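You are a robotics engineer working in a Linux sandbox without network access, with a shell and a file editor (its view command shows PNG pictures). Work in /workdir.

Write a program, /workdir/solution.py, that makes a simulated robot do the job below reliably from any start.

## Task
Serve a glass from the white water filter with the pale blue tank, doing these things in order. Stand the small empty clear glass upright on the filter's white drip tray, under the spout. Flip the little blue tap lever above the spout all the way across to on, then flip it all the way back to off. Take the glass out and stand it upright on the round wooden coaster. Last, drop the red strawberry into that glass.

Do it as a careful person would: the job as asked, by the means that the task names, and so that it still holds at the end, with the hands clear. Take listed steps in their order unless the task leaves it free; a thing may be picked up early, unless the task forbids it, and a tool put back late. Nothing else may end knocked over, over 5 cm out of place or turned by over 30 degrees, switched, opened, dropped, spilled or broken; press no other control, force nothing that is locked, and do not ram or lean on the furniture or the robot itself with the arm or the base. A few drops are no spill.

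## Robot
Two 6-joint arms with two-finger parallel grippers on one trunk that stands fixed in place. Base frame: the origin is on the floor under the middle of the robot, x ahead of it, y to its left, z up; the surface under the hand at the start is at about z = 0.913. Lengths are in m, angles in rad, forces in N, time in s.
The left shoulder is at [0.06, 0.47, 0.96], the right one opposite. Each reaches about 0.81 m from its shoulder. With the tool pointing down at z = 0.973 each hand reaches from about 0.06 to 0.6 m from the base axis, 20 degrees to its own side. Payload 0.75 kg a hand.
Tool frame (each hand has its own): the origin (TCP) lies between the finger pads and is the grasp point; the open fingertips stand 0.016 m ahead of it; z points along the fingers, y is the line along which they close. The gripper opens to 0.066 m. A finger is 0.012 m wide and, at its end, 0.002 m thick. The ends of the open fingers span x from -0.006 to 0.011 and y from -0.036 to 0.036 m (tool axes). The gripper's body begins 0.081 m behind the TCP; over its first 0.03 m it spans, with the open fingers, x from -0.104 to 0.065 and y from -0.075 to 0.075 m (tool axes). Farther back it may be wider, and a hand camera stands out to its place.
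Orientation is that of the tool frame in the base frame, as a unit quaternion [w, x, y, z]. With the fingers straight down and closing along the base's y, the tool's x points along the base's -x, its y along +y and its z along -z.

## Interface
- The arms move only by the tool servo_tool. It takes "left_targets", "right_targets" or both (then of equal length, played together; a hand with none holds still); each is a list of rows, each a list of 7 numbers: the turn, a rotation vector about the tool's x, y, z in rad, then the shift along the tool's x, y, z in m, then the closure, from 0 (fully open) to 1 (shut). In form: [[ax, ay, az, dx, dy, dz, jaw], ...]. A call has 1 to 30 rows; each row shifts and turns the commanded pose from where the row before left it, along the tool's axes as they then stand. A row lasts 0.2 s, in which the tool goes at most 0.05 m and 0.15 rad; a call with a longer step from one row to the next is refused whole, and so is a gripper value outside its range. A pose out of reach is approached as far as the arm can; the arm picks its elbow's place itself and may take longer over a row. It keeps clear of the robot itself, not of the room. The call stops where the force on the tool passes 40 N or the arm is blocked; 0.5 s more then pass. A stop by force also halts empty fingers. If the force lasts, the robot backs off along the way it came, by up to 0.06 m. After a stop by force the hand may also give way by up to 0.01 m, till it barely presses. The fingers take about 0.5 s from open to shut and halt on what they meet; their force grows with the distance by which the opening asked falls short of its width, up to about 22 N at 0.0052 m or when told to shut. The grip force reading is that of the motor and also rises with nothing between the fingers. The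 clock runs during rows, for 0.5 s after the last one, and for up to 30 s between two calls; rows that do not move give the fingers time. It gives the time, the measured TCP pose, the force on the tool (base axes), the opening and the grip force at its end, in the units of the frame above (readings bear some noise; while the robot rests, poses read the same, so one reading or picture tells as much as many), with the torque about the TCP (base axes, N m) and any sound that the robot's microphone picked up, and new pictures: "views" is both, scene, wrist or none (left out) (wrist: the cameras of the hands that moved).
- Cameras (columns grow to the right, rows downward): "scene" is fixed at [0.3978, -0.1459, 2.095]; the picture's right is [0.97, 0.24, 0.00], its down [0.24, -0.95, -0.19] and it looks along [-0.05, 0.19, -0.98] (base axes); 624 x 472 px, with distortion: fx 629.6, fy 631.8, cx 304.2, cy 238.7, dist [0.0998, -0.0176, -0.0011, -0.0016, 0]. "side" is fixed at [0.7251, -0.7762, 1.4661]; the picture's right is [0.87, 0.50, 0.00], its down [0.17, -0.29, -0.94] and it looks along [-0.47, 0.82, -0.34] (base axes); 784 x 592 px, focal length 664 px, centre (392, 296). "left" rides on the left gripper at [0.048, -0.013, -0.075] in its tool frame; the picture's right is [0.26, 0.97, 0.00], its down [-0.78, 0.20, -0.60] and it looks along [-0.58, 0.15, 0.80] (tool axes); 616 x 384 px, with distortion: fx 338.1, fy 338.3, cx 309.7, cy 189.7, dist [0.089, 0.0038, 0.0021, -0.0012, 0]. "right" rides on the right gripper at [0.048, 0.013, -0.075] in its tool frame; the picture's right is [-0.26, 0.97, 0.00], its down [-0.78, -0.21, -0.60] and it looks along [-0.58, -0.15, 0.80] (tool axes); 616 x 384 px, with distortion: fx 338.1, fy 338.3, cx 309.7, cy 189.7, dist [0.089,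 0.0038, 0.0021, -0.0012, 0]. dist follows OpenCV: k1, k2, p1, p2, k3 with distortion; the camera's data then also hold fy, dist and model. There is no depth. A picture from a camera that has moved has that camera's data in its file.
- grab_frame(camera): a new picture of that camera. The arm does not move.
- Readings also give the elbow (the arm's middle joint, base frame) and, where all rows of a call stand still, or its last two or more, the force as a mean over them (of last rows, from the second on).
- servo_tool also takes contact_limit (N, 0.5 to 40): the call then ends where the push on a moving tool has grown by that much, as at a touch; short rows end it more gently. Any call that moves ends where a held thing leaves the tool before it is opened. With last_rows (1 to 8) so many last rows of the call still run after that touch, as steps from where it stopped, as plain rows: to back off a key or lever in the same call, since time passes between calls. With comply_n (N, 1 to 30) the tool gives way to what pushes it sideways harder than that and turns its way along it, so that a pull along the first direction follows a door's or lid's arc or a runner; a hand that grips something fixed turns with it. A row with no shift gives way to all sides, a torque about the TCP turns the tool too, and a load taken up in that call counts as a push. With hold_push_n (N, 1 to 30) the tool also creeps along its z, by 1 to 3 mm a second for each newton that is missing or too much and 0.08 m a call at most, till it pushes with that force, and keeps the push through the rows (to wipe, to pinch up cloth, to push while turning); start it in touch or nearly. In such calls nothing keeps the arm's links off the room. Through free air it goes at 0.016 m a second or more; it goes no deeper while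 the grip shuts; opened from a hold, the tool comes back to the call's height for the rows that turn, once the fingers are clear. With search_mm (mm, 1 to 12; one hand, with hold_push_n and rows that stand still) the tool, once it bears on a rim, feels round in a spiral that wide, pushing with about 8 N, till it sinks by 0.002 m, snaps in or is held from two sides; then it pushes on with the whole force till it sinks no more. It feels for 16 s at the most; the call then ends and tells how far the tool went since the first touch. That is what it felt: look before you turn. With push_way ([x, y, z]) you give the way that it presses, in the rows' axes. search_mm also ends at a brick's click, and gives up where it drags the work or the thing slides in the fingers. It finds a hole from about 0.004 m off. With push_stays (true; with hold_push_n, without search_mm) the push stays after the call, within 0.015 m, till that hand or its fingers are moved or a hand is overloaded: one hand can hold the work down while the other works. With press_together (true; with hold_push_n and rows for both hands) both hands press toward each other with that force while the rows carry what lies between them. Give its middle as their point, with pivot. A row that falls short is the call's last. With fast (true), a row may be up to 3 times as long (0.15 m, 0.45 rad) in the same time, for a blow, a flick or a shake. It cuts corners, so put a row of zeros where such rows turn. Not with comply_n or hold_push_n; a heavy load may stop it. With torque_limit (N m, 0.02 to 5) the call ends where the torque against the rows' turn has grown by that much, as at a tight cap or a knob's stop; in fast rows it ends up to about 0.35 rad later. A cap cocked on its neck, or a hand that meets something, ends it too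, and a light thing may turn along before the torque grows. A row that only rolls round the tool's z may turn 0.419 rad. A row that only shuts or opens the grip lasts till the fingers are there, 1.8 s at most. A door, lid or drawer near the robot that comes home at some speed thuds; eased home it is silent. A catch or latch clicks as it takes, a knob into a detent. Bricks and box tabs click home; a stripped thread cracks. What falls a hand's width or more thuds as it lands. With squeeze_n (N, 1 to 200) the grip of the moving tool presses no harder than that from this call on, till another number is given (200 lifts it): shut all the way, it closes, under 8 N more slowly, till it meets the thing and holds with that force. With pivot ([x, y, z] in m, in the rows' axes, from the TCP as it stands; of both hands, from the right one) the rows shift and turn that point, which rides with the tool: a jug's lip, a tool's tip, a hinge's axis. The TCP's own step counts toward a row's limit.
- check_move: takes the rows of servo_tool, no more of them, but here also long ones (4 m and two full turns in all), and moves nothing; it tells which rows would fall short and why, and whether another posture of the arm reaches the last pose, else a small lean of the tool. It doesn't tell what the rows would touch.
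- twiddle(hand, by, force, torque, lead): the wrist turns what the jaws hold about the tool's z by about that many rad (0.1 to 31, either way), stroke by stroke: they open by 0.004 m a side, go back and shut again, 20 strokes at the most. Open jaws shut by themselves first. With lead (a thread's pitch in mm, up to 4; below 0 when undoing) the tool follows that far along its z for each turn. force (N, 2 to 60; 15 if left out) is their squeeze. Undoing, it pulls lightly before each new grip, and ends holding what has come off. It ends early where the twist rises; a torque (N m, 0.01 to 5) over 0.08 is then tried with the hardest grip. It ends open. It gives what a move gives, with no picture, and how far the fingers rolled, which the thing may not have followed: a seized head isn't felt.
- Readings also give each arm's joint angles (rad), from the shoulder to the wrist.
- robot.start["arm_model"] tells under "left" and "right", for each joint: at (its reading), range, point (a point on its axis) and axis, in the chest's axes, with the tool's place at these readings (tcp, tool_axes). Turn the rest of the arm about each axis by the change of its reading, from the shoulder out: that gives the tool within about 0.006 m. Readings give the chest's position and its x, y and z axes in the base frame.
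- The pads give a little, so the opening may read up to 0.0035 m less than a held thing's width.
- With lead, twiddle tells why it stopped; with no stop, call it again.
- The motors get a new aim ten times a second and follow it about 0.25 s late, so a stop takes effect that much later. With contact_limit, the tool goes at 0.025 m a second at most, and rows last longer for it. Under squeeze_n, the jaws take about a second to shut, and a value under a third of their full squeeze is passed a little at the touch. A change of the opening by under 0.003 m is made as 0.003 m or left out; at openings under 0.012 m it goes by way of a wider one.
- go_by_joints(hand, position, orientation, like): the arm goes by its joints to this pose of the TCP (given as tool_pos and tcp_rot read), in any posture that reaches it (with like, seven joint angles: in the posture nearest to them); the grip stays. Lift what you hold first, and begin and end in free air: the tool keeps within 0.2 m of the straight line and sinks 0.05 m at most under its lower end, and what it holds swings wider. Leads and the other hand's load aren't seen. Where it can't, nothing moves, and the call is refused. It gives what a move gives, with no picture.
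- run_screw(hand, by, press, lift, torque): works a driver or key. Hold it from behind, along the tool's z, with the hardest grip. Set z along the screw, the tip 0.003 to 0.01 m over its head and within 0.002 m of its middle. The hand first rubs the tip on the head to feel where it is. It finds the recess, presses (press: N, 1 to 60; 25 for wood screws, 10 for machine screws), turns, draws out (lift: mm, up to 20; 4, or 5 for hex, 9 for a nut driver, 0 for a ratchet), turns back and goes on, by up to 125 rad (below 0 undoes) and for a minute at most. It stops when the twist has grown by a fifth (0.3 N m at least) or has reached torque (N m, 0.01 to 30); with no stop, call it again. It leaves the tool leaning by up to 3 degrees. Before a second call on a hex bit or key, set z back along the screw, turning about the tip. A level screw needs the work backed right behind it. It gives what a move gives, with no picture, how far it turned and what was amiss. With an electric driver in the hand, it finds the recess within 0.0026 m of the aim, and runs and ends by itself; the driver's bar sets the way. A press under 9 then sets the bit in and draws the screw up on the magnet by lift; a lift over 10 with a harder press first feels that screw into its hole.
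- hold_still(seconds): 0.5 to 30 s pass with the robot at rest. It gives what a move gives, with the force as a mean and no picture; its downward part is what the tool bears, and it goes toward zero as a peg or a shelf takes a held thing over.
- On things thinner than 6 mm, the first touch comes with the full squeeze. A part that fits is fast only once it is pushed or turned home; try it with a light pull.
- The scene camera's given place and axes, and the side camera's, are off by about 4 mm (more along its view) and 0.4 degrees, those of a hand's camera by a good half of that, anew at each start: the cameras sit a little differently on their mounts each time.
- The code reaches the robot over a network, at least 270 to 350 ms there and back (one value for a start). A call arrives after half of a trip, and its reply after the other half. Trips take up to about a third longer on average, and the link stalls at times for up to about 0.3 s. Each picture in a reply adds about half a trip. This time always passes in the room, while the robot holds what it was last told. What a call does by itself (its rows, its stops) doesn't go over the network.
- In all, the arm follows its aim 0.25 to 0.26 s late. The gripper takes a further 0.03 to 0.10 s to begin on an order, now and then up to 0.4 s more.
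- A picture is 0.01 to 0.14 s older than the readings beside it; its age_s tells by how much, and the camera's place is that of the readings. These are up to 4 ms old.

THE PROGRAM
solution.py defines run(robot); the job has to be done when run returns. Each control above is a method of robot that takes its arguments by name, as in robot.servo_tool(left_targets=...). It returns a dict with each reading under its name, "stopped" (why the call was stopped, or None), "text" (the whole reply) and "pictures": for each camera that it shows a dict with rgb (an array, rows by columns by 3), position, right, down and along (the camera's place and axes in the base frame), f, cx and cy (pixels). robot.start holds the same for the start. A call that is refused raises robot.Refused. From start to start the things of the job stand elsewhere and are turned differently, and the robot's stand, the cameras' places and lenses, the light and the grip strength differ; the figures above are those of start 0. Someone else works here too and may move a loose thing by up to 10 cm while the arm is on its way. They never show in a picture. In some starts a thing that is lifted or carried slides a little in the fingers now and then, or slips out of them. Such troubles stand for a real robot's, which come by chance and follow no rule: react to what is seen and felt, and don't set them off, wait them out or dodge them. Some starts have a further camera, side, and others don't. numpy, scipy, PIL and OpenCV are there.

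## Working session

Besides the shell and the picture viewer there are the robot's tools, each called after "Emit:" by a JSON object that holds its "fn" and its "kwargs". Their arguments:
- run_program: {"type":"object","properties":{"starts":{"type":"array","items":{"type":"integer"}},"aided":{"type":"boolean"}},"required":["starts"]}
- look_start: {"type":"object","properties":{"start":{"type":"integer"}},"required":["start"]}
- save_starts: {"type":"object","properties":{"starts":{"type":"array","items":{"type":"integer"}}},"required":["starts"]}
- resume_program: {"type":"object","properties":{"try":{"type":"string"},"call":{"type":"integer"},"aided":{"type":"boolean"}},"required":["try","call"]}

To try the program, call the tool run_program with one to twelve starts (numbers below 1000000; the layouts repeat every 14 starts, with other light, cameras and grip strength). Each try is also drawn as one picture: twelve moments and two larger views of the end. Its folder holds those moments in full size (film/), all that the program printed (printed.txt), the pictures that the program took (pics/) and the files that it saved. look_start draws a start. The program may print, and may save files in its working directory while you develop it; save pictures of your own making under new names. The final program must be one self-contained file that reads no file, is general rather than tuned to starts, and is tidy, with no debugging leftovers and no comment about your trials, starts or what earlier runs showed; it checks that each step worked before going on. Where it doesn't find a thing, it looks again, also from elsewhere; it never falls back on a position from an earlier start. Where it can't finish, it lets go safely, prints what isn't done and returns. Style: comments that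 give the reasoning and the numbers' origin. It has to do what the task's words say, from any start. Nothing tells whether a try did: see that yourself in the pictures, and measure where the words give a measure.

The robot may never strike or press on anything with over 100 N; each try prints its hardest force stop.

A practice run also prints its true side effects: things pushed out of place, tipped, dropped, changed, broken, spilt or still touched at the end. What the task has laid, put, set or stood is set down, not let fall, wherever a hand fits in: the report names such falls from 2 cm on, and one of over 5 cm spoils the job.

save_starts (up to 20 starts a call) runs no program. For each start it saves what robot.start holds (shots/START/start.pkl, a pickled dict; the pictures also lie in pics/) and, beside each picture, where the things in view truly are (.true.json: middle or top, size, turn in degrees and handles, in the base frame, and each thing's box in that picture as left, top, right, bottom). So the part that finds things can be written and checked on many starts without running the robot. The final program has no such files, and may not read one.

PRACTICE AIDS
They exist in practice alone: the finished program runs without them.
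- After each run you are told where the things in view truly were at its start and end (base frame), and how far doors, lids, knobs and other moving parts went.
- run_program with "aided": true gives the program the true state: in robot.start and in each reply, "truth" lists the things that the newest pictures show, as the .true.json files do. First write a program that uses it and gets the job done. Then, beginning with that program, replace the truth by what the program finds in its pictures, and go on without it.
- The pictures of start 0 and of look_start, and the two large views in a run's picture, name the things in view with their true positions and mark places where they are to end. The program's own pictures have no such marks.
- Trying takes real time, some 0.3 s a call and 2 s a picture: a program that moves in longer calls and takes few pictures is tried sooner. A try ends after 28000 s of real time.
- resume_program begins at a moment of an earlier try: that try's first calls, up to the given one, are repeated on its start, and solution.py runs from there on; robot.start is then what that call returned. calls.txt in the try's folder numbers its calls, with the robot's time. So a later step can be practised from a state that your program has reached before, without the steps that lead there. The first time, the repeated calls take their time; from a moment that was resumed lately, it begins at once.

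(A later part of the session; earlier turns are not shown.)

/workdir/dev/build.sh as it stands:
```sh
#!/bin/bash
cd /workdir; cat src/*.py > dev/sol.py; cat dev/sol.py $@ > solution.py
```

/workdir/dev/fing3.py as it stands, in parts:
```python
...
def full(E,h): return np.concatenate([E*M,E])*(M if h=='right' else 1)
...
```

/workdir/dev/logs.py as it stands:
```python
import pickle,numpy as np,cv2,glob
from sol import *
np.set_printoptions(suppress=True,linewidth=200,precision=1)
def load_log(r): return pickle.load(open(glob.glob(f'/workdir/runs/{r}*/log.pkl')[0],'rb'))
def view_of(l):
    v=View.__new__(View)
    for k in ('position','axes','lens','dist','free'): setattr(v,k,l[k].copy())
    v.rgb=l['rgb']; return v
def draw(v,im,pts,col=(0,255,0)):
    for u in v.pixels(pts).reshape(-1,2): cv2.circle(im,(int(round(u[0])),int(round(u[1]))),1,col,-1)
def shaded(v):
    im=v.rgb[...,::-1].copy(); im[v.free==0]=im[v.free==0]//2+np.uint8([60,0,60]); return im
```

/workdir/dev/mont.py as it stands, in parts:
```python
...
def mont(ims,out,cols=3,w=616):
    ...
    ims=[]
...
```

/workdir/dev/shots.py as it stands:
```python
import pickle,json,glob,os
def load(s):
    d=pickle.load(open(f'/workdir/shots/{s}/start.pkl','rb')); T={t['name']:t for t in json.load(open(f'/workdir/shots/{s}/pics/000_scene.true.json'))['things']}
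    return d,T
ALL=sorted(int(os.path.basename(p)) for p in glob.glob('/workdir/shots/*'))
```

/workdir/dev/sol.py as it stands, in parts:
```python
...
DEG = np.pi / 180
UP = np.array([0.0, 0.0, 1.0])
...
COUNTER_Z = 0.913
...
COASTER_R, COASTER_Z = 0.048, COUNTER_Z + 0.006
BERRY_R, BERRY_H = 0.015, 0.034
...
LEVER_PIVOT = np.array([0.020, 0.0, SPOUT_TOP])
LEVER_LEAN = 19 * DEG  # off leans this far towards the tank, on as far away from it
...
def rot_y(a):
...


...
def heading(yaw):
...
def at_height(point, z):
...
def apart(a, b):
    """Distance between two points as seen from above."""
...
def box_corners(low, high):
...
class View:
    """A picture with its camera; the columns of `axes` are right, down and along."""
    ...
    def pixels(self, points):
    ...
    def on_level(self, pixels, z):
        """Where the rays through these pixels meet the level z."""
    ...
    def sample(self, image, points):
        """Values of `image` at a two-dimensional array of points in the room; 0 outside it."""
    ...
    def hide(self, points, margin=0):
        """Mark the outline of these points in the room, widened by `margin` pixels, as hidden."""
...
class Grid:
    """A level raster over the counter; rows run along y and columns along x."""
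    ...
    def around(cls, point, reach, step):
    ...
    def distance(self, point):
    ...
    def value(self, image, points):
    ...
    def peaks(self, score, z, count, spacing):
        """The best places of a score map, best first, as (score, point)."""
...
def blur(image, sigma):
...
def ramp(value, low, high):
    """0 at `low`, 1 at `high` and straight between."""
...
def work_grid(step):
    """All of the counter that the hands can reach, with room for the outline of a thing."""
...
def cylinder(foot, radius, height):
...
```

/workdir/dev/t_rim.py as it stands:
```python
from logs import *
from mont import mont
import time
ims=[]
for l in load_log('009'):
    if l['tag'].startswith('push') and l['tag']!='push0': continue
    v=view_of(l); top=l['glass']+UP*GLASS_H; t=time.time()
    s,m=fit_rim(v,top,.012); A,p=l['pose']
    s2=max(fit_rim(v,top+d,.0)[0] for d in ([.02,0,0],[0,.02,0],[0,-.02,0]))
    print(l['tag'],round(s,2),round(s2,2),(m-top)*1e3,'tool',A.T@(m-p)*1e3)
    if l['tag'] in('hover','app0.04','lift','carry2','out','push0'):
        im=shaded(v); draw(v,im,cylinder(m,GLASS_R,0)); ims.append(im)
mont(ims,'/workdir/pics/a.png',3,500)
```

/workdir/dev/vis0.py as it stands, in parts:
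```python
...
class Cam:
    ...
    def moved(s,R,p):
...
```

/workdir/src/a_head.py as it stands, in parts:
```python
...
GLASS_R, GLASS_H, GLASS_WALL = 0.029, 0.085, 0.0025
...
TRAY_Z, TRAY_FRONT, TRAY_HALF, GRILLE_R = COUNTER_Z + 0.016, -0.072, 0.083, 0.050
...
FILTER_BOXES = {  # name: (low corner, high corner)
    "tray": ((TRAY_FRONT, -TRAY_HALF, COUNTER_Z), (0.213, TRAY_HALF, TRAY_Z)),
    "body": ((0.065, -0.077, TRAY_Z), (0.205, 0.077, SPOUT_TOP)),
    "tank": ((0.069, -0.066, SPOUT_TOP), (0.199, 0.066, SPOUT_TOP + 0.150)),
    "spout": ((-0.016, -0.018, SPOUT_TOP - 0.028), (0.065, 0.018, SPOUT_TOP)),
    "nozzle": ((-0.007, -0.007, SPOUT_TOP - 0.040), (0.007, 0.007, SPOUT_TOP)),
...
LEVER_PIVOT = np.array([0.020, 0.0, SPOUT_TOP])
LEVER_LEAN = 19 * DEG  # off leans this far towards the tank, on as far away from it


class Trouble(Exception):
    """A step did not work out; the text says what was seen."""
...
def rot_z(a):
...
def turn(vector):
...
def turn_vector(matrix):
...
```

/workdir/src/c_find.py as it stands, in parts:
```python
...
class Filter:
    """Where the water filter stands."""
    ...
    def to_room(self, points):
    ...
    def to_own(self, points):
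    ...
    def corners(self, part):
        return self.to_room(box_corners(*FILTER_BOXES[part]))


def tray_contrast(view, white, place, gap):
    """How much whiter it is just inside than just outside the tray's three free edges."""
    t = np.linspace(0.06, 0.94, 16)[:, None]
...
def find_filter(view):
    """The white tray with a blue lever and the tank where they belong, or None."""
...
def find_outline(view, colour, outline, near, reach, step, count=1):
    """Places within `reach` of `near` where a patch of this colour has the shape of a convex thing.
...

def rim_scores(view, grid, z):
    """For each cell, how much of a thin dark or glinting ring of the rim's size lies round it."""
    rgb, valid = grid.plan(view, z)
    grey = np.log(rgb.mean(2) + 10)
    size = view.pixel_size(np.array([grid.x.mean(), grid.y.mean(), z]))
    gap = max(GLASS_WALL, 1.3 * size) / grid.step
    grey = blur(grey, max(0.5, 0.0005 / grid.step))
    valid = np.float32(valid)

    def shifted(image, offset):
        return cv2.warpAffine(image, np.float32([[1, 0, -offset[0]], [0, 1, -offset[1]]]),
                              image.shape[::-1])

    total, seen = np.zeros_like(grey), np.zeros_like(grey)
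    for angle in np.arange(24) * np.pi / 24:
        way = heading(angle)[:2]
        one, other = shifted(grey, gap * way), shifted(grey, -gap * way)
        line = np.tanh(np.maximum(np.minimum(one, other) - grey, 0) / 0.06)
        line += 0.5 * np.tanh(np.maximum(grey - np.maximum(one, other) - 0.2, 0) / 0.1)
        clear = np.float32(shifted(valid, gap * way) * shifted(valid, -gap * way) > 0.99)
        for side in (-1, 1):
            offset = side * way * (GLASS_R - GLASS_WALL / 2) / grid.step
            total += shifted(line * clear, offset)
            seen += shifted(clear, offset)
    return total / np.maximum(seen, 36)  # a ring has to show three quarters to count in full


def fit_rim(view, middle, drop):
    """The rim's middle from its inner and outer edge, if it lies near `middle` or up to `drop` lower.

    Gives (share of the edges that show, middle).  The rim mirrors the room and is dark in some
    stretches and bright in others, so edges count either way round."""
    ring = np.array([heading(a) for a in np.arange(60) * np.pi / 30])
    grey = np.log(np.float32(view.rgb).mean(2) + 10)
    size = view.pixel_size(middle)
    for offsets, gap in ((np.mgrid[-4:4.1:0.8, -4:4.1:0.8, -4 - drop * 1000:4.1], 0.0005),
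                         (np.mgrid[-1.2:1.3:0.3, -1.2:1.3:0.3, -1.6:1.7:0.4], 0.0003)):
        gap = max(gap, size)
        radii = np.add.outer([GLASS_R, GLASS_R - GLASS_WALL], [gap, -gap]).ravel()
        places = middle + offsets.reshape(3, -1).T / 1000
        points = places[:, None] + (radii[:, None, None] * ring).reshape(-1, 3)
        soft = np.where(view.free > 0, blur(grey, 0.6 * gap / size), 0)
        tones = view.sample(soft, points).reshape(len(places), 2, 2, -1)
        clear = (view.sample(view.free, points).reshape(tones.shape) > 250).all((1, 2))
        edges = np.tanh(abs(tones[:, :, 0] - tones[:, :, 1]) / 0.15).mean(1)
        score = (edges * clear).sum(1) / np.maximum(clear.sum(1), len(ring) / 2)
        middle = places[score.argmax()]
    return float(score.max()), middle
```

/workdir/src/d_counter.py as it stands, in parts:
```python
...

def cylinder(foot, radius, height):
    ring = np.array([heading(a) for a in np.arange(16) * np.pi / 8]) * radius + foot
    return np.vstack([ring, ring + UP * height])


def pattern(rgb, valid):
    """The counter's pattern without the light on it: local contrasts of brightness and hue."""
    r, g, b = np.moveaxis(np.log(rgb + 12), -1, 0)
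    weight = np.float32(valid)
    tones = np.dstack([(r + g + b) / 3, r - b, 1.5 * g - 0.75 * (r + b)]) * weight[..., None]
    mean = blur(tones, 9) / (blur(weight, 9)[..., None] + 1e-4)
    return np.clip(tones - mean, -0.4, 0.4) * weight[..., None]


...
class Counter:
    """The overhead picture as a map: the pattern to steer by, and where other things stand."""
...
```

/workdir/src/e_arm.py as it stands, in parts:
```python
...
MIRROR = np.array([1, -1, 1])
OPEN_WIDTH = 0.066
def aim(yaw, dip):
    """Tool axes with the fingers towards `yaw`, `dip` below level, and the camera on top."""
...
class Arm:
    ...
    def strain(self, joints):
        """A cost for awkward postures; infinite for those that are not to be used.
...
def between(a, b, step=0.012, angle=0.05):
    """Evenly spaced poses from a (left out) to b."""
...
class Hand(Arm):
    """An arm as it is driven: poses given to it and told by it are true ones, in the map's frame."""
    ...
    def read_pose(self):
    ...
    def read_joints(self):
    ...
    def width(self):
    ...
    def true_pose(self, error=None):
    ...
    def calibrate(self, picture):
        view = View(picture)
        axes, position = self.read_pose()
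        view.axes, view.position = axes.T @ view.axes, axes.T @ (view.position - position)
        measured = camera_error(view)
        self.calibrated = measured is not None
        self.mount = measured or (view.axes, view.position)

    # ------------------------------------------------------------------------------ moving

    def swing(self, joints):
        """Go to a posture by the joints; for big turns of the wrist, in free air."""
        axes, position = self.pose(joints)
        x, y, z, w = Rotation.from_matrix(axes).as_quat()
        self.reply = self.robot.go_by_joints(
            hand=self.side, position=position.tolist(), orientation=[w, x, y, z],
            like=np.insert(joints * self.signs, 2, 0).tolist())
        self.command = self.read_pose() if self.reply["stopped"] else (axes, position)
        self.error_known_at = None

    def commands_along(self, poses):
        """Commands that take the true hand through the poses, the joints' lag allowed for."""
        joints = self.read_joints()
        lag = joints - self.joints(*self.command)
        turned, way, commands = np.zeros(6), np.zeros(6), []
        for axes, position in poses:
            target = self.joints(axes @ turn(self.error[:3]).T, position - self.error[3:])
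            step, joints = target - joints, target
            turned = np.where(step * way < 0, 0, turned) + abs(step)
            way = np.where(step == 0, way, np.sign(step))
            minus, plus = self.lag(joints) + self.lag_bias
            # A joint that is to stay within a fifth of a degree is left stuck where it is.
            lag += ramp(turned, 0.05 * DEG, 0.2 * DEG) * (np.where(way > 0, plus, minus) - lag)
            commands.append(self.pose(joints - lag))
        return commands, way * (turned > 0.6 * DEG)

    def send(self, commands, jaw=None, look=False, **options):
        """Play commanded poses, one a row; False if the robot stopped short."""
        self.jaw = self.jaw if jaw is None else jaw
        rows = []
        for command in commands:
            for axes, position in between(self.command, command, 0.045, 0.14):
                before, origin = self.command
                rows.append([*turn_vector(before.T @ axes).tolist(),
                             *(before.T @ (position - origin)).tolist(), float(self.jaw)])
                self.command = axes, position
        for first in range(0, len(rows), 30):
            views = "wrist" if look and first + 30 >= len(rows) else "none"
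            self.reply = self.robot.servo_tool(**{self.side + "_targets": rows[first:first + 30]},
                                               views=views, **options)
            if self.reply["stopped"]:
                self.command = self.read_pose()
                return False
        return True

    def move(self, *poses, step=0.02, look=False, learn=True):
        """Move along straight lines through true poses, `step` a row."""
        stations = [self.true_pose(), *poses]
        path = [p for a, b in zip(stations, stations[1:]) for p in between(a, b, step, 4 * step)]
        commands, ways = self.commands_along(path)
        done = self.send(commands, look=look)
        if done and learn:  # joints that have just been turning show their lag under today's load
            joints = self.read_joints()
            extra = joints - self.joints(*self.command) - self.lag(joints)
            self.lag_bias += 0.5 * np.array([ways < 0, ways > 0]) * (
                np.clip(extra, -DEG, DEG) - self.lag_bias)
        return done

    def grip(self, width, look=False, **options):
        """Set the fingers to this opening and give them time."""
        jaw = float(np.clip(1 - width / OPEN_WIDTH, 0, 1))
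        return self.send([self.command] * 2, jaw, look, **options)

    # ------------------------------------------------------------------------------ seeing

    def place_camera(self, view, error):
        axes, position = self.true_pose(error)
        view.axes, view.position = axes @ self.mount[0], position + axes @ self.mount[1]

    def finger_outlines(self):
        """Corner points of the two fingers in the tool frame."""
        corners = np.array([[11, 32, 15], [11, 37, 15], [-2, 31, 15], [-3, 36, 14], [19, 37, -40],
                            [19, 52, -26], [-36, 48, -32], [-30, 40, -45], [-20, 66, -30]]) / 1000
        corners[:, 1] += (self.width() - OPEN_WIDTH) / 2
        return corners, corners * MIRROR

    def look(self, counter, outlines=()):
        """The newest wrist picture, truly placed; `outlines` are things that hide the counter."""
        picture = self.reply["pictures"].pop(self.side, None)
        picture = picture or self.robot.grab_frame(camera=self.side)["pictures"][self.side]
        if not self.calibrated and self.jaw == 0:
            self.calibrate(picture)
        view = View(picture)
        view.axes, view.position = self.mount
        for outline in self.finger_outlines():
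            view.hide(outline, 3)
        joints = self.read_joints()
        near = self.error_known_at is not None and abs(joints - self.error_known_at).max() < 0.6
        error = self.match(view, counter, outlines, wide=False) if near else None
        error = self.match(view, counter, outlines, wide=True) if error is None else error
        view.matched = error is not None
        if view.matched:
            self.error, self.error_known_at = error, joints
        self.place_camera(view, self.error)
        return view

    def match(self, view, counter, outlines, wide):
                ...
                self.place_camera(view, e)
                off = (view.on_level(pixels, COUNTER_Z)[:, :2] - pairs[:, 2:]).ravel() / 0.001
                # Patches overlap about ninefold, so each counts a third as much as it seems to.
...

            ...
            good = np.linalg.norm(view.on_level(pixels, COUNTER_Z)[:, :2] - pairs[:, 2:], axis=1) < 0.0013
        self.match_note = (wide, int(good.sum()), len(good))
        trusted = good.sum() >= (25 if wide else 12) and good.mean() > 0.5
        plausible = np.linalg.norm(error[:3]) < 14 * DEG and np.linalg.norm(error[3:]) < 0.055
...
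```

View /workdir/pics/a.png

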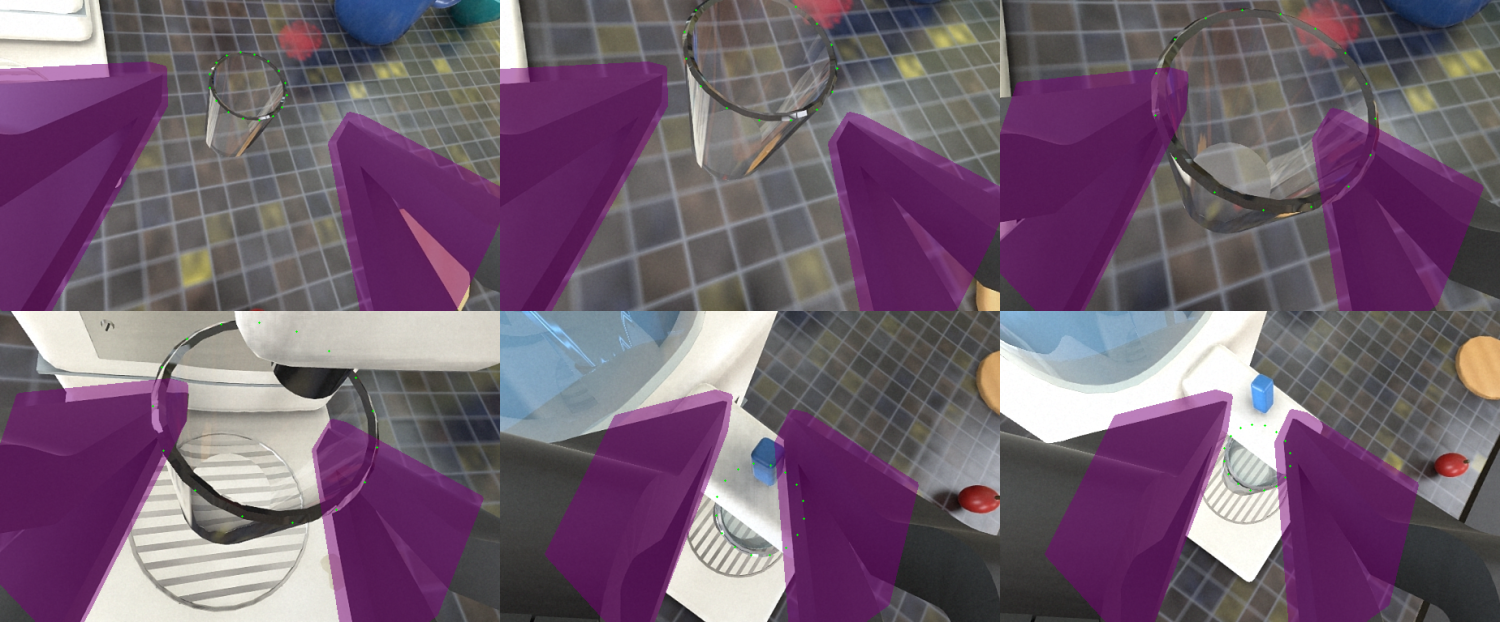

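```bash
cd /workdir && python3 - <<'E'
s=open('src/c_find.py').read()
s=s.replace("edges = np.tanh(abs(tones[:, :, 0] - tones[:, :, 1]) / 0.15).mean(1)","edges = np.sqrt(np.tanh(abs(tones[:, :, 0] - tones[:, :, 1]) / 0.15).prod(1))")
s=s.replace("soft = np.where(view.free > 0, blur(grey, 0.6 * gap / size), 0)\n        tones = view.sample(soft, points)","tones = view.sample(blur(grey, max(0.6 * gap / size, 1.0)), points)")
open('src/c_find.py','w').write(s)
s=open('src/e_arm.py').read()
a=s.index("    def finger_outlines"); b=s.index("    def look(")
s=s[:a]+'''    def finger_outlines(self):
        """Corner points of each finger and of the carriage that it sits on, in the tool frame."""
        finger = [[11, 32, 15], [11, 37, 15], [-2, 31, 15], [-3, 36, 14], [19, 37, -40],
                  [19, 52, -26], [-36, 48, -32], [-30, 40, -45], [-20, 66, -30]]
        carriage = [[17, 42, -28], [17, 110, -30], [-40, 110, -30], [-40, 46, -36], [20, 42, -50]]
        shift = np.array([0, (self.width() - OPEN_WIDTH) / 2, 0])
        return [(np.array(part) / 1000 + shift) * side
                for part in (finger, carriage) for side in (1, MIRROR)]

'''+s[b:]
open('src/e_arm.py','w').write(s)
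E
dev/build.sh; cd dev; python3 t_rim.py | awk '{printf "%s %s %s | ", $1,$2,$3}'; cat > t_out.py <<'E'
from logs import *
from mont import mont
def lever_outline(f,lean):
    return f.to_room(box_corners((-.004,-.0045,0),(.004,.0045,.023))@rot_y(lean).T+LEVER_PIVOT)
def ball(foot,r,h):
    return np.vstack([cylinder(foot+UP*h*(.5+.5*np.sin(a)),r*np.cos(a),0) for a in np.linspace(-1.3,1.3,7)])
ims=[]
class H: pass
print()
for l in load_log('009'):
    if not l['tag'].startswith(('lever','narrow','in','push','out','carry1')): continue
    v=view_of(l); f=Filter(*l['filter'][0][:2],l['filter'][1]); A,p=l['pose']
    h=H(); h.width=lambda:l['width']; v.free[:]=255
    for o in Hand.finger_outlines(h): v.hide(o@A.T+p,3)
    r=[find_outline(v,blueness,lever_outline(f,lean),f.origin,.015,.0004)[0] for lean in (LEVER_LEAN,0,-LEVER_LEAN)]
    T={t['name']:t for t in l['truth'] or []}
    b=np.array([.294,.04,.913]); rb=find_outline(v,redness,ball(b,BERRY_R,BERRY_H),b,.12,.001)[0]
    print(l['tag'],T.get('water filter tap',{}).get('now'),[(round(s,2),((q-f.origin)[:2]*1e3).round(1).tolist()) for s,q in r],'berry',round(rb[0],2),(rb[1]-b)[:2]*1e3)
    if l['tag'] in('carry1','lever0.035','in0','push-20','push6','out'):
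        im=shaded(v); k=int(np.argmax([s for s,_ in r])); draw(v,im,lever_outline(f,(1-k)*LEVER_LEAN)+r[k][1]-f.origin); draw(v,im,ball(rb[1],BERRY_R,BERRY_H)[::3]); ims.append(im)
mont(ims,'/workdir/pics/a.png',3,616)
E
python3 t_out.py
```

```text
hover 0.68 0.39 | app0.11 0.74 0.45 | app0.085 0.72 0.42 | app0.06 0.67 0.37 | app0.04 0.62 0.35 | app0.025 0.63 0.29 | app0.012 0.56 0.32 | app0 0.57 0.33 | shut 0.56 0.36 | lift 0.56 0.38 | carry0 0.62 0.32 | carry1 0.83 0.35 | carry2 0.61 0.33 | down0.005 0.64 0.32 | down0 0.74 0.31 | down-0.004 0.76 0.36 | down-0.008 0.76 0.33 | open 0.76 0.33 | back0.03 0.77 0.39 | back0.07 0.91 0.47 | leverfar 0.63 0.42 | lever0.07 0.55 0.34 | lever0.035 0.44 0.41 | narrow 0.6 0.39 | in0.015 0.57 0.43 | in0 0.51 0.37 | push0 0.46 0.4 | out 0.42 0.24 | 
carry1 -0.0 [(0.0, [-155.8, -155.8]), (0.0, [-157.4, -157.4]), (0.0, [-153.0, -153.0])] berry 0.0 [-154. -154.]
leverfar -0.0 [(0.93, [-0.2, -2.2]), (0.73, [2.6, -1.8]), (0.61, [9.4, -8.6])] berry 0.89 [1. 0.]
lever0.07 -0.0 [(0.76, [-2.2, 0.6]), (0.62, [3.8, 0.6]), (0.51, [9.0, -0.2])] berry 0.89 [0. 0.]
lever0.035 -0.0 [(0.76, [-1.4, -0.6]), (0.62, [3.8, 1.0]), (0.53, [8.6, 1.0])] berry 0.9 [0. 0.]
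narrow -0.0 [(0.77, [-0.6, -1.0]), (0.6, [1.8, 1.0]), (0.54, [9.8, 1.0])] berry 0.87 [1. 0.]
in0.015 -0.0 [(0.76, [-0.2, -1.0]), (0.61, [5.4, 1.0]), (0.56, [9.8, 1.0])] berry 0.88 [ 0. -1.]
in0 -0.0 [(0.66, [-0.6, -1.0]), (0.66, [5.8, 1.0]), (0.55, [11.8, 1.0])] berry 0.89 [0. 0.]
push-8 0.6 [(0.73, [0.2, -1.0]), (0.66, [5.0, 1.4]), (0.69, [11.4, 1.0])] berry 0.86 [1. 0.]
push-12 2.3 [(0.74, [-0.2, -1.0]), (0.67, [3.8, 1.0]), (0.7, [11.0, 1.0])] berry 0.86 [1. 0.]
push-16 13.5 [(0.64, [-1.0, -1.4]), (0.78, [0.6, 1.0]), (0.77, [8.2, 1.0])] berry 0.86 [0. 0.]
push-20 38.0 [(0.44, [-7.8, -1.8]), (0.6, [-7.8, 1.4]), (0.69, [-0.6, 1.0])] berry 0.87 [1. 0.]
push-24 38.0 [(0.45, [-10.6, -1.4]), (0.58, [-11.4, 1.8]), (0.7, [-4.2, 1.4])] berry 0.87 [1. 0.]
push-28 38.0 [(0.45, [-11.8, -1.4]), (0.55, [-13.0, 2.2]), (0.7, [-6.2, 1.8])] berry 0.87 [1. 0.]
push-10 37.8 [(0.46, [-14.6, 1.8]), (0.63, [-13.8, -2.2]), (0.75, [-7.4, -0.6])] berry 0.87 [1. 0.]
push-2 29.0 [(0.5, [-14.6, 1.8]), (0.73, [-11.4, -1.8]), (0.77, [-6.6, -1.0])] berry 0.87 [1. 0.]
push2 21.1 [(0.59, [-14.6, 1.0]), (0.82, [-7.8, -1.0]), (0.78, [-5.8, -1.0])] berry 0.89 [0. 0.]
push6 -0.0 [(0.77, [-7.8, 0.2]), (0.72, [-0.6, -1.0]), (0.72, [-0.2, -1.0])] berry 0.9 [0. 0.]
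push10 -0.0 [(0.78, [-7.8, 0.2]), (0.75, [-1.4, -1.0]), (0.71, [-0.2, -1.0])] berry 0.89 [0. 0.]
push14 -0.0 [(0.79, [-8.2, 0.2]), (0.79, [-1.8, -0.6]), (0.7, [-0.2, -0.6])] berry 0.9 [0. 0.]
push18 -0.0 [(0.8, [-5.0, 0.2]), (0.8, [0.6, -0.6]), (0.69, [2.6, -0.2])] berry 0.92 [0. 0.]
push0 0.0 [(0.79, [-5.0, 0.2]), (0.71, [1.8, -0.2]), (0.64, [3.4, -0.2])] berry 0.9 [0. 0.]
out -0.0 [(0.76, [-4.6, 2.2]), (0.62, [-0.6, 2.6]), (0.51, [6.6, 2.2])] berry 0.88 [0. 0.]
```

View /workdir/pics/a.png

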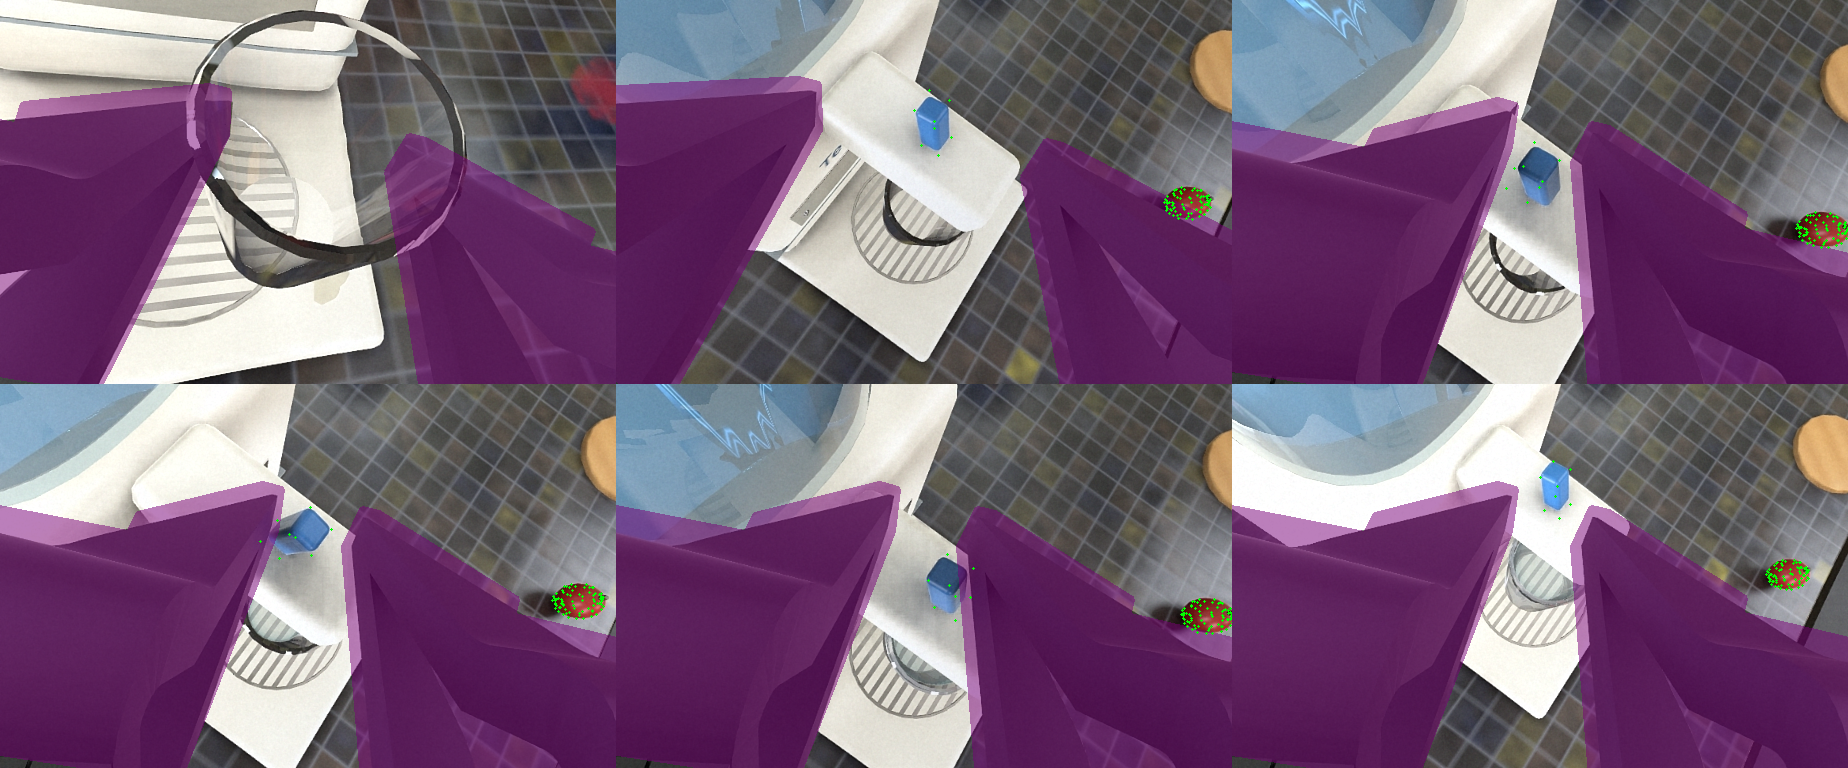

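```bash
cd /workdir/dev && cat > t_lev.py <<'E'
from logs import *
class H: pass
D=[]
for l in load_log('009'):
    if not l['tag'].startswith(('lever','narrow','in','push','out')): continue
    v=view_of(l); f=Filter(*l['filter'][0][:2],l['filter'][1]); A,p=l['pose']
    h=H(); h.width=lambda:l['width']; v.free[:]=255
    for o in Hand.finger_outlines(h): v.hide(o@A.T+p,3)
    T={t['name']:t for t in l['truth'] or []}
    D.append((l['tag'],v,f,T['water filter tap']['now']*DEG))
def out(f,lean,d): return f.to_room(box_corners((-d[0],-d[1],d[2]),(d[0],d[1],d[3]))@rot_y(lean).T+LEVER_PIVOT)
def sc(d): return np.mean([find_outline(v,blueness,out(f,LEVER_LEAN-a,d),f.origin,.009,.0003)[0][0] for _,v,f,a in D[1::2]])
r=minimize(lambda d:-sc(d/1e3),[3.5,4,3,22],method='Nelder-Mead',options=dict(initial_simplex=np.vstack([np.zeros(4),np.diag([.5,.5,2,2])])+[3.5,4,3,22],maxfev=70))
print(r.x,r.fun); d=r.x/1e3
for t,v,f,a in D:
    r=[find_outline(v,blueness,out(f,lean,d),f.origin,.015,.0003)[0] for lean in (LEVER_LEAN,0,-LEVER_LEAN)]
    print(t,round(a/DEG),[(round(s,2),((q-f.origin)[:2]*1e3).round(1).tolist()) for s,q in r])
E
python3 t_lev.py
```

```text
[ 3.5  3.8  4.2 22.7] -0.874315369129181
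leverfar 0 [(0.92, [-2.4, 1.2]), (0.72, [1.2, 1.8]), (0.65, [10.2, -5.7])]
lever0.07 0 [(0.94, [-2.1, 0.6]), (0.67, [3.9, 1.2]), (0.57, [9.6, -1.2])]
lever0.035 0 [(0.93, [-2.1, 0.6]), (0.67, [2.7, 0.6]), (0.58, [9.0, -0.9])]
narrow 0 [(0.93, [-1.5, 0.3]), (0.66, [3.0, 0.6]), (0.57, [9.6, -0.9])]
in0.015 0 [(0.94, [-1.2, -0.0]), (0.66, [3.6, 0.6]), (0.59, [9.3, -0.3])]
in0 0 [(0.86, [-1.2, -0.0]), (0.7, [5.4, 0.3]), (0.56, [12.0, -0.0])]
push-8 1 [(0.84, [-1.8, -0.0]), (0.69, [4.5, 0.6]), (0.67, [11.7, -0.3])]
push-12 2 [(0.84, [-2.1, -0.0]), (0.7, [3.9, 0.3]), (0.69, [11.4, -0.3])]
push-16 14 [(0.7, [-2.7, -0.0]), (0.82, [0.3, 0.3]), (0.75, [7.8, -0.6])]
push-20 38 [(0.51, [-13.8, -0.3]), (0.7, [-7.8, 0.3]), (0.81, [-0.9, 0.3])]
push-24 38 [(0.47, [-14.7, -1.2]), (0.66, [-11.4, 0.9]), (0.82, [-4.8, 0.6])]
push-28 38 [(0.47, [-13.8, -1.5]), (0.64, [-12.9, 1.2]), (0.81, [-6.6, 0.9])]
push-10 38 [(0.53, [-14.7, 1.8]), (0.7, [-13.2, -1.2]), (0.8, [-5.7, 1.2])]
push-2 29 [(0.57, [-14.1, 1.5]), (0.77, [-10.5, 0.6]), (0.8, [-4.8, 0.6])]
push2 21 [(0.67, [-14.7, 0.3]), (0.86, [-6.9, 0.9]), (0.77, [-3.9, 0.6])]
push6 0 [(0.89, [-6.9, 0.9]), (0.76, [-0.3, 0.9]), (0.69, [1.8, -2.4])]
push10 0 [(0.9, [-6.9, 0.9]), (0.77, [-0.3, 0.9]), (0.71, [1.2, -0.9])]
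push14 0 [(0.89, [-7.2, 0.9]), (0.79, [-0.9, 0.6]), (0.72, [0.6, -0.3])]
push18 0 [(0.92, [-3.9, 0.9]), (0.77, [1.8, 0.9]), (0.71, [3.3, -0.0])]
push0 0 [(0.92, [-4.2, 1.2]), (0.72, [2.4, 1.2]), (0.65, [4.5, -0.9])]
out 0 [(0.93, [-3.9, 1.8]), (0.67, [0.6, 2.1]), (0.58, [7.5, 0.3])]
```

```bash
cd /workdir/dev && cat > t_scene2.py <<'E'
from logs import *
from shots import *
def ball(foot,r,h):
    return np.vstack([cylinder(foot+UP*h*(.5+.5*np.sin(a)),r*np.cos(a),0) for a in np.linspace(-1.3,1.3,7)])
sc=[];E=[]
for s in ALL:
    d,T=load(s); v=View(d['pictures']['scene']); near=np.array([.42,0,COUNTER_Z])
    c=find_outline(v,woodiness,cylinder(near,COASTER_R,.006),near,.55,.002,3)
    b=find_outline(v,redness,ball(near,BERRY_R,BERRY_H),near,.55,.0015,3)
    ok=apart(c[0][1],T['coaster']['centre'])<.025,apart(b[0][1],T['strawberry']['centre'])<.025
    sc.append([c[0][0],c[1][0],b[0][0],b[1][0]])
    E.append(((c[0][1]-T['coaster']['centre'])-(b[0][1]-T['strawberry']['centre']))[:2]*1e3)
    if not all(ok) or c[1][0]>c[0][0]-.2 or b[1][0]>b[0][0]-.2: print(s,ok,np.array(sc[-1])*100,c[1][1]*100,b[1][1]*100)
print(np.min(sc,0)*100,np.median(sc,0)*100,np.max(sc,0)*100,np.mean(E,0),np.std(E,0))
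E
python3 t_scene2.py
```

```text
0 (True, True) [81.9 64.  81.4 69.8] [ 21.6 -33.6  91.3] [ 94.9 -11.7  91.3]
2 (True, True) [86.  59.1 85.4 68.4] [ 20.6 -32.8  91.3] [68.3 28.1 91.3]
4 (True, True) [76.1 58.7 85.4 75.5] [ 19.6 -37.8  91.3] [68.  27.9 91.3]
5 (True, True) [87.4 69.3 77.  66.6] [ 20.6 -49.6  91.3] [68.8 38.4 91.3]
6 (True, True) [90.2 76.4 87.4 56.9] [65.6 43.8 91.3] [ 90.7 -19.2  91.3]
7 (True, True) [80.9 69.1 73.8 58.1] [ 40.2 -45.4  91.3] [90.7 -2.5 91.3]
8 (True, True) [86.3 59.2 74.4 58.6] [21.4 50.6 91.3] [ 94.4 -16.6  91.3]
13 (True, True) [74.1 57.1 80.7 61.1] [21.4 37.4 91.3] [68.6 24.6 91.3]
14 (True, True) [77.6 59.2 77.2 63.2] [ 41.  -54.2  91.3] [ 91.  -12.4  91.3]
15 (True, True) [90.4 72.9 73.3 49.7] [ 40.6 -44.6  91.3] [91.3 -1.8 91.3]
16 (True, True) [87.3 59.  86.9 67.3] [ 20.4 -30.4  91.3] [68.6 29.  91.3]
18 (True, True) [79.3 60.  84.8 73.1] [21.2 49.8 91.3] [69.8 28.8 91.3]
19 (True, True) [80.2 62.7 76.3 43.4] [ 21.2 -34.4  91.3] [ 57.1 -10.6  91.3]
20 (True, True) [86.7 59.2 81.5 81.1] [ 21.  -21.8  91.3] [69.1 28.4 91.3]
22 (True, True) [91.8 58.4 81.  62.8] [ 21.2 -27.4  91.3] [ 92.3 -14.1  91.3]
24 (True, True) [78.6 60.7 79.4 61.7] [22.  51.2 91.3] [ 91.7 -19.   91.3]
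26 (True, True) [89.6 61.3 81.9 62.8] [26.  40.8 91.3] [74.3 34.4 91.3]
27 (True, True) [73.7 72.6 84.3 57.7] [65.8 38.6 91.3] [ 59.  -25.3  91.3]
28 (True, True) [77.8 60.4 81.4 62. ] [ 21.8 -27.2  91.3] [ 91.9 -16.2  91.3]
29 (True, True) [92.5 40.7 80.2 61. ] [ 39.  -44.6  91.3] [84.2  4.5 91.3]
30 (True, True) [89.7 60.9 86.8 67.4] [92.2  6.6 91.3] [68.3 28.5 91.3]
31 (True, True) [78.5 67.7 86.7 60.3] [ 22.  -51.2  91.3] [69.4 29.3 91.3]
32 (True, True) [78.5 60.7 77.4 58.3] [21.4 49.6 91.3] [ 92.2 -18.3  91.3]
35 (True, True) [92.4 37.3 74.6 66.4] [74.4 16.8 91.3] [85.1  2.4 91.3]
36 (True, True) [85.9 59.  79.3 68.4] [ 21.4 -29.6  91.3] [69.7 34.1 91.3]
38 (True, True) [78.5 67.3 81.7 70.4] [21.  45.6 91.3] [69.4 29.3 91.3]
40 (True, True) [83.7 58.8 86.3 78.4] [ 26.6 -14.4  91.3] [73.4 35.3 91.3]
41 (True, True) [78.1 64.5 86.8 57.2] [90.8  1.6 91.3] [68.  23.9 91.3]
43 (True, True) [91.4 64.7 78.4 61.7] [ 82.8 -23.4  91.3] [92.3 -5.4 91.3]
45 (True, True) [79.1 59.7 81.8 59.1] [62.8 46.2 91.3] [68.  30.8 91.3]
52 (True, True) [80.7 58.5 80.  63. ] [ 21.4 -28.4  91.3] [ 92.5 -19.8  91.3]
53 (True, True) [79.8 65.2 87.3 59.8] [69.6 44.6 91.3] [ 63.1 -19.6  91.3]
55 (True, True) [76.5 59.9 83.2 50.9] [22.  30.8 91.3] [69.4 24.6 91.3]
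56 (True, True) [78.5 59.2 83.  60. ] [20.8 47.2 91.3] [ 93.7 -16.2  91.3]
57 (True, True) [87.9 54.4 81.3 68.1] [22.8 49.6 91.3] [90.1  2.  91.3]
58 (True, True) [94.2 47.9 72.7 54.3] [23.  28.  91.3] [ 92.2 -17.5  91.3]
59 (True, True) [84.5 45.7 83.2 64.7] [22.4 36.2 91.3] [ 92.3 -18.   91.3]
[73.7 37.3 69.6 26.5] [86.6 59.2 81.6 59.9] [94.2 76.4 89.1 81.1] [ 1.5 -0.4] [1.7 1.5]
```

```bash
cd /workdir/dev && cat > t_scene3.py <<'E'
from logs import *
from shots import *
def ball(foot,r,h):
    return np.vstack([cylinder(foot+UP*h*(.5+.5*np.sin(a)),r*np.cos(a),0) for a in np.linspace(-1.3,1.3,7)])
ring=np.array([heading(a) for a in np.arange(36)*np.pi/18])
def feats(v,p,r,z,gap):
    lg=np.log(np.float32(v.rgb)+10)
    t=v.sample(lg,at_height(p,z)+np.array([.25*r,.5*r,r-gap,r+gap])[:,None,None]*ring)
    mid=np.median(t[:3].reshape(-1,3),0); d=np.linalg.norm(t-mid,axis=2)
    return np.mean(d[:3]),np.mean(d[3]-d[2]>.25)
C=[[],[]];B=[[],[]]
for s in ALL:
    d,T=load(s); v=View(d['pictures']['scene']); near=np.array([.42,0,COUNTER_Z])
    for k,(sc,p) in enumerate(find_outline(v,woodiness,cylinder(near,COASTER_R,.006),near,.55,.002,4)):
        if sc>.5: C[k>0].append((sc,*feats(v,p,COASTER_R,COASTER_Z,.005)))
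    for k,(sc,p) in enumerate(find_outline(v,redness,ball(near,BERRY_R,BERRY_H),near,.55,.0015,4)):
        if sc>.5 and p[0]<.8: B[k>0].append((sc,*feats(v,p,BERRY_R,COUNTER_Z+.017,.003)))
for X in (*C,*B): print(len(X),np.percentile(X,[0,10,50,90,100],axis=0).T*100)
E
python3 t_scene3.py
```

```text
60 [[ 73.7  78.1  86.6  92.1  94.2]
 [  3.8   4.1   4.9   5.7   7.3]
 [ 97.2 100.  100.  100.  100. ]]
151 [[ 50.1  53.9  57.9  64.   76.4]
 [  9.   13.9  21.4  94.  440.5]
 [  0.   16.7  27.8  41.7  55.6]]
60 [[69.6 74.3 81.6 86.8 89.1]
 [20.1 21.5 24.9 29.6 33.6]
 [38.9 55.3 75.  89.2 97.2]]
43 [[50.4 51.8 58.1 70.  81.1]
 [ 3.3  3.7 66.4 76.1 77.8]
 [ 0.   0.  27.8 38.9 55.6]]
```

```bash
cd /workdir && python3 - <<'E'
s=open('src/a_head.py').read()
s=s.replace("LEVER_LEAN = 19 * DEG  # off leans this far towards the tank, on as far away from it\n",
"""LEVER_BOX = (-0.0035, -0.004, 0.004), (0.0035, 0.004, 0.023)  # its blue part, upright on the pivot
LEVER_LEANS = {"off": 19 * DEG, "half way": 0.0, "on": -19 * DEG}  # towards the tank
""")
s+='''

def ring(count):
    return np.array([heading(2 * np.pi * k / count) for k in range(count)])


def cylinder(foot, radius, height):
    return np.vstack([foot + ring(24) * radius + UP * z for z in (0, height)])


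def ellipsoid(foot, radius, height):
    return np.vstack([foot + ring(12) * radius * np.cos(a) + UP * height * (1 + np.sin(a)) / 2
                      for a in np.linspace(-1.3, 1.3, 7)])
'''
open('src/a_head.py','w').write(s)

s=open('src/d_counter.py').read()
a=s.index("def cylinder"); b=s.index("def pattern")
s=s[:a]+s[b:]
open('src/d_counter.py','w').write(s)

s=open('src/c_find.py').read()
s=s.replace('''        return self.to_room(box_corners(*FILTER_BOXES[part]))
''','''        return self.to_room(box_corners(*FILTER_BOXES[part]))

    def lever(self, state):
        return self.to_room(box_corners(*LEVER_BOX) @ rot_y(LEVER_LEANS[state]).T + LEVER_PIVOT)
''')
s=s.replace('''def rim_scores(view, grid, z):
    """For each cell, how much of a thin dark or glinting ring of the rim's size lies round it."""''','''def roundness(view, middle, radius):
    """From 0 to 1: how even in colour a disc is, and how much of its edge shows."""
    radii = np.array([0.25 * radius, 0.5 * radius, radius - 0.004, radius + 0.004])
    tones = view.sample(np.log(np.float32(view.rgb) + 10), middle + radii[:, None, None] * ring(36))
    off = np.linalg.norm(tones - np.median(tones[:3], axis=(0, 1)), axis=2)
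    return ramp(off[:3].mean(), 0.7, 0.35) * (0.4 + 0.6 * np.mean(off[3] - off[2] > 0.25))


def ring_scores(view, grid, z, radius=GLASS_R - GLASS_WALL / 2):
    """For each cell, how much of a thin dark or glinting ring of this radius lies round it."""''')
s=s.replace("offset = side * way * (GLASS_R - GLASS_WALL / 2) / grid.step","offset = side * way * radius / grid.step")
s=s.replace("    ring = np.array([heading(a) for a in np.arange(60) * np.pi / 30])\n","    spokes = ring(60)\n").replace("(radii[:, None, None] * ring).reshape","(radii[:, None, None] * spokes).reshape").replace("len(ring) / 2","len(spokes) / 2")
open('src/c_find.py','w').write(s)

s=open('src/e_arm.py').read()
a=s.index("    # ------------------------------------------------------------------------------ moving"); b=s.index("    # ------------------------------------------------------------------------------ seeing")
s=s[:a]+'''    # ------------------------------------------------------------------------------ moving

    def joints_for(self, axes, position):
        """The joint readings at which the hand truly has this pose."""
        return self.joints(axes @ turn(self.error[:3]).T, position - self.error[3:])

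    def check_stop(self):
        if self.reply["stopped"]:
            self.command = self.read_pose()
            raise Trouble(self.reply["stopped"])

    def swing(self, joints):
        """Go to a posture by the joints; for long ways and big turns of the wrist, in free air."""
        axes, position = self.pose(joints)
        x, y, z, w = Rotation.from_matrix(axes).as_quat()
        try:
            self.reply = self.robot.go_by_joints(
                hand=self.side, position=position.tolist(), orientation=[w, x, y, z],
                like=np.insert(joints * self.signs, 2, 0).tolist())
        except self.robot.Refused as refusal:
            raise Trouble(str(refusal)) from refusal
        self.command, self.error_known_at = (axes, position), None
        self.check_stop()

    def commands_along(self, poses):
        """Commands that take the true hand through the poses, the joints' lag allowed for."""
        joints = self.read_joints()
        lag = joints - self.joints(*self.command)
        turned, way, commands = np.zeros(6), np.zeros(6), []
        for pose in poses:
            target = self.joints_for(*pose)
            step, joints = target - joints, target
            turned = np.where(step * way < 0, 0, turned) + abs(step)
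            way = np.where(step == 0, way, np.sign(step))
            minus, plus = self.lag(joints) + self.lag_bias
            # A joint that is to stay within a fifth of a degree is left stuck where it is.
            lag += ramp(turned, 0.05 * DEG, 0.2 * DEG) * (np.where(way > 0, plus, minus) - lag)
            commands.append(self.pose(joints - lag))
        return commands, way * (turned > 0.6 * DEG)

    def send(self, commands, look, **options):
        """Play commanded poses, one a row."""
        rows = []
        for command in commands:
            for axes, position in between(self.command, command, 0.045, 0.14):
                before, origin = self.command
                rows.append([*turn_vector(before.T @ axes).tolist(),
                             *(before.T @ (position - origin)).tolist(), self.jaw])
                self.command = axes, position
        for first in range(0, len(rows), 30):
            views = "wrist" if look and first + 30 >= len(rows) else "none"
            self.reply = self.robot.servo_tool(**{self.side + "_targets": rows[first:first + 30]},
                                               views=views, **options)
            self.check_stop()

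    def move(self, *poses, step=0.012, look=True, in_air=True):
        """Move along straight lines through true poses, `step` a row."""
        stations = [self.true_pose(), *poses]
        path = [p for a, b in zip(stations, stations[1:]) for p in between(a, b, step, 5 * step)]
        commands, ways = self.commands_along(path)
        self.send(commands, look)
        if in_air:  # joints that have just been turning show their lag under the present load
            joints = self.read_joints()
            extra = joints - self.joints(*self.command) - self.lag(joints)
            self.lag_bias += 0.5 * np.array([ways < 0, ways > 0]) * (
                np.clip(extra, -DEG, DEG) - self.lag_bias)

    def set_fingers(self, width, squeeze=200, look=False):
        """Open or close to this width, pressing with `squeeze` newtons at most (200: no limit)."""
        self.jaw = float(1 - width / OPEN_WIDTH)
        self.send([self.command], look, squeeze_n=squeeze)

'''+s[b:]
s=s.replace("        self.match_note = (wide, int(good.sum()), len(good))\n","")
open('src/e_arm.py','w').write(s)
E
cat > src/f_plan.py <<'E'


# ---------------------------------------------------------------------------------- planning

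def hand_balls(side, width):
    """Balls that fill the hand, as rows of x, y, z and radius in the tool frame; fingertips first."""
    finger = np.array([[3, 3, 9, 7], [2, 8, -10, 12], [11, 13, -35, 12], [-15, 16, -35, 13],
                       [13, 22, -62, 18], [-20, 22, -62, 18]]) / 1000 + (0, width / 2, 0, 0)
    fingers = np.stack([finger, finger * (1, -1, 1, 1)], 1).reshape(-1, 4)
    rail = [[x, y, -102, 24] for x in (-14, 8) for y in (-54, 0, 54)]
    camera = [[53, -14 if side == "left" else 14, -82, 12]]
    housing = [[-88, y, -117, 26] for y in (-10, 10)] + [[-55, 0, -118, 18]]
    wrist = [[0, 0, -150, 36], [0, 0, -200, 36]]
    return np.vstack([fingers, np.array(rail + camera + housing + wrist) / 1000])


def box_gap(points, low, high):
    out = np.maximum(np.array(low) - points, points - np.array(high))
    return np.linalg.norm(np.maximum(out, 0), axis=-1) + np.minimum(out.max(-1), 0)


def cylinder_gap(points, foot, radius, height):
    out = np.stack([np.linalg.norm(points[..., :2] - foot[:2], axis=-1) - radius,
                    points[..., 2] - foot[2] - height], -1)
    return np.linalg.norm(np.maximum(out, 0), axis=-1) + np.minimum(out.max(-1), 0)


class Thing:
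    """A loose, round thing.  `foot` is the middle of its underside, or None while it is lost."""

    def __init__(self, name, radius, height, shape=cylinder, colour=None):
        self.name, self.radius, self.height = name, radius, height
        self.shape, self.colour = shape, colour
        self.foot = None
        self.not_at = []  # places where a wrist camera has looked for it in vain

    def outline(self, foot=None):
        return self.shape(self.foot if foot is None else foot, self.radius, self.height)

    def balls(self):
        """Balls that about fill it, with its foot as the origin."""
        small = 0.012
        centres = [ring(6) * (self.radius - small) + UP * z for z in (small, self.height - small)]
        return np.c_[np.vstack(centres), np.full(12, small)]


class Grip:
    """A way of holding a thing.  Its stations are the place of the thing's foot and the hand's yaw."""

    def __init__(self, hand, thing, dip, offset, opening):
        """`offset` leads from the TCP to the foot: ahead, to the left and up."""
        self.hand, self.thing, self.dip, self.opening = hand, thing, dip, opening
        self.offset = np.array(offset, float)

    def pose(self, station, back=0.0):
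        """The hand's pose at a station, or `back` before it on the way in.

        The way in is steeper than the fingers, which keeps the thing in the camera's view."""
        yaw, slope = station[3], self.dip + 15 * DEG
        away = back * np.array([-np.cos(slope), 0, np.sin(slope)])
        return aim(yaw, self.dip), station[:3] + rot_z(yaw) @ (away - self.offset)

    def station(self):
        """The station at which the hand truly is."""
        axes, position = self.hand.true_pose()
        yaw = np.arctan2(axes[0, 1], -axes[1, 1])
        return np.r_[position + axes @ aim(0, self.dip).T @ self.offset, yaw]

    def holds_at(self, foot):
        """Take note of where the thing truly sits in the hand."""
        axes, position = self.hand.true_pose()
        self.offset = aim(0, self.dip) @ axes.T @ (foot - position)

    def load(self):
        balls = self.thing.balls()
        return np.c_[(balls[:, :3] + self.offset) @ aim(0, self.dip), balls[:, 3]]


class Room:
    """What is known to stand on the counter, and how near a hand would come to it."""

    CLUTTER_TOP = COUNTER_Z + 0.19  # heights are not seen from above: take that of a tall jug
    WAY_IN = 0.13  # a hand is steered by its camera from this far before a thing

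    def __init__(self):
        self.filter = self.counter = None
        self.glass = Thing("glass", GLASS_R, GLASS_H)
        self.coaster = Thing("coaster", COASTER_R, COASTER_Z - COUNTER_Z, colour=woodiness)
        self.berry = Thing("strawberry", BERRY_R, BERRY_H, ellipsoid, redness)

    def things(self, but=()):
        return [t for t in (self.glass, self.coaster, self.berry) if t.foot is not None and t not in but]

    def outlines(self):
        return [self.filter.corners(part) for part in FILTER_BOXES] + [t.outline() for t in self.things()]

    def tray_gap(self, points):
        """How far points lie beside the filter's foot, as seen from above."""
        low, high = FILTER_BOXES["tray"]
        return box_gap(self.filter.to_own(points)[..., :2], low[:2], high[:2])

    def support(self, points):
        """The height of what a thing would stand on at these points."""
        level = np.where(self.tray_gap(points) < 0, TRAY_Z, COUNTER_Z)
        if self.coaster.foot is None:
            return level
        on_coaster = np.linalg.norm((points - self.coaster.foot)[..., :2], axis=-1) < COASTER_R
        return np.where(on_coaster, COASTER_Z, level)

    def free_spots(self):
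        """Places on the bare counter, within reach of both hands, where a thing may be put by."""
        spots = np.mgrid[0.33:0.52:0.035, -0.21:0.22:0.035, COUNTER_Z:COUNTER_Z + 1].reshape(3, -1).T
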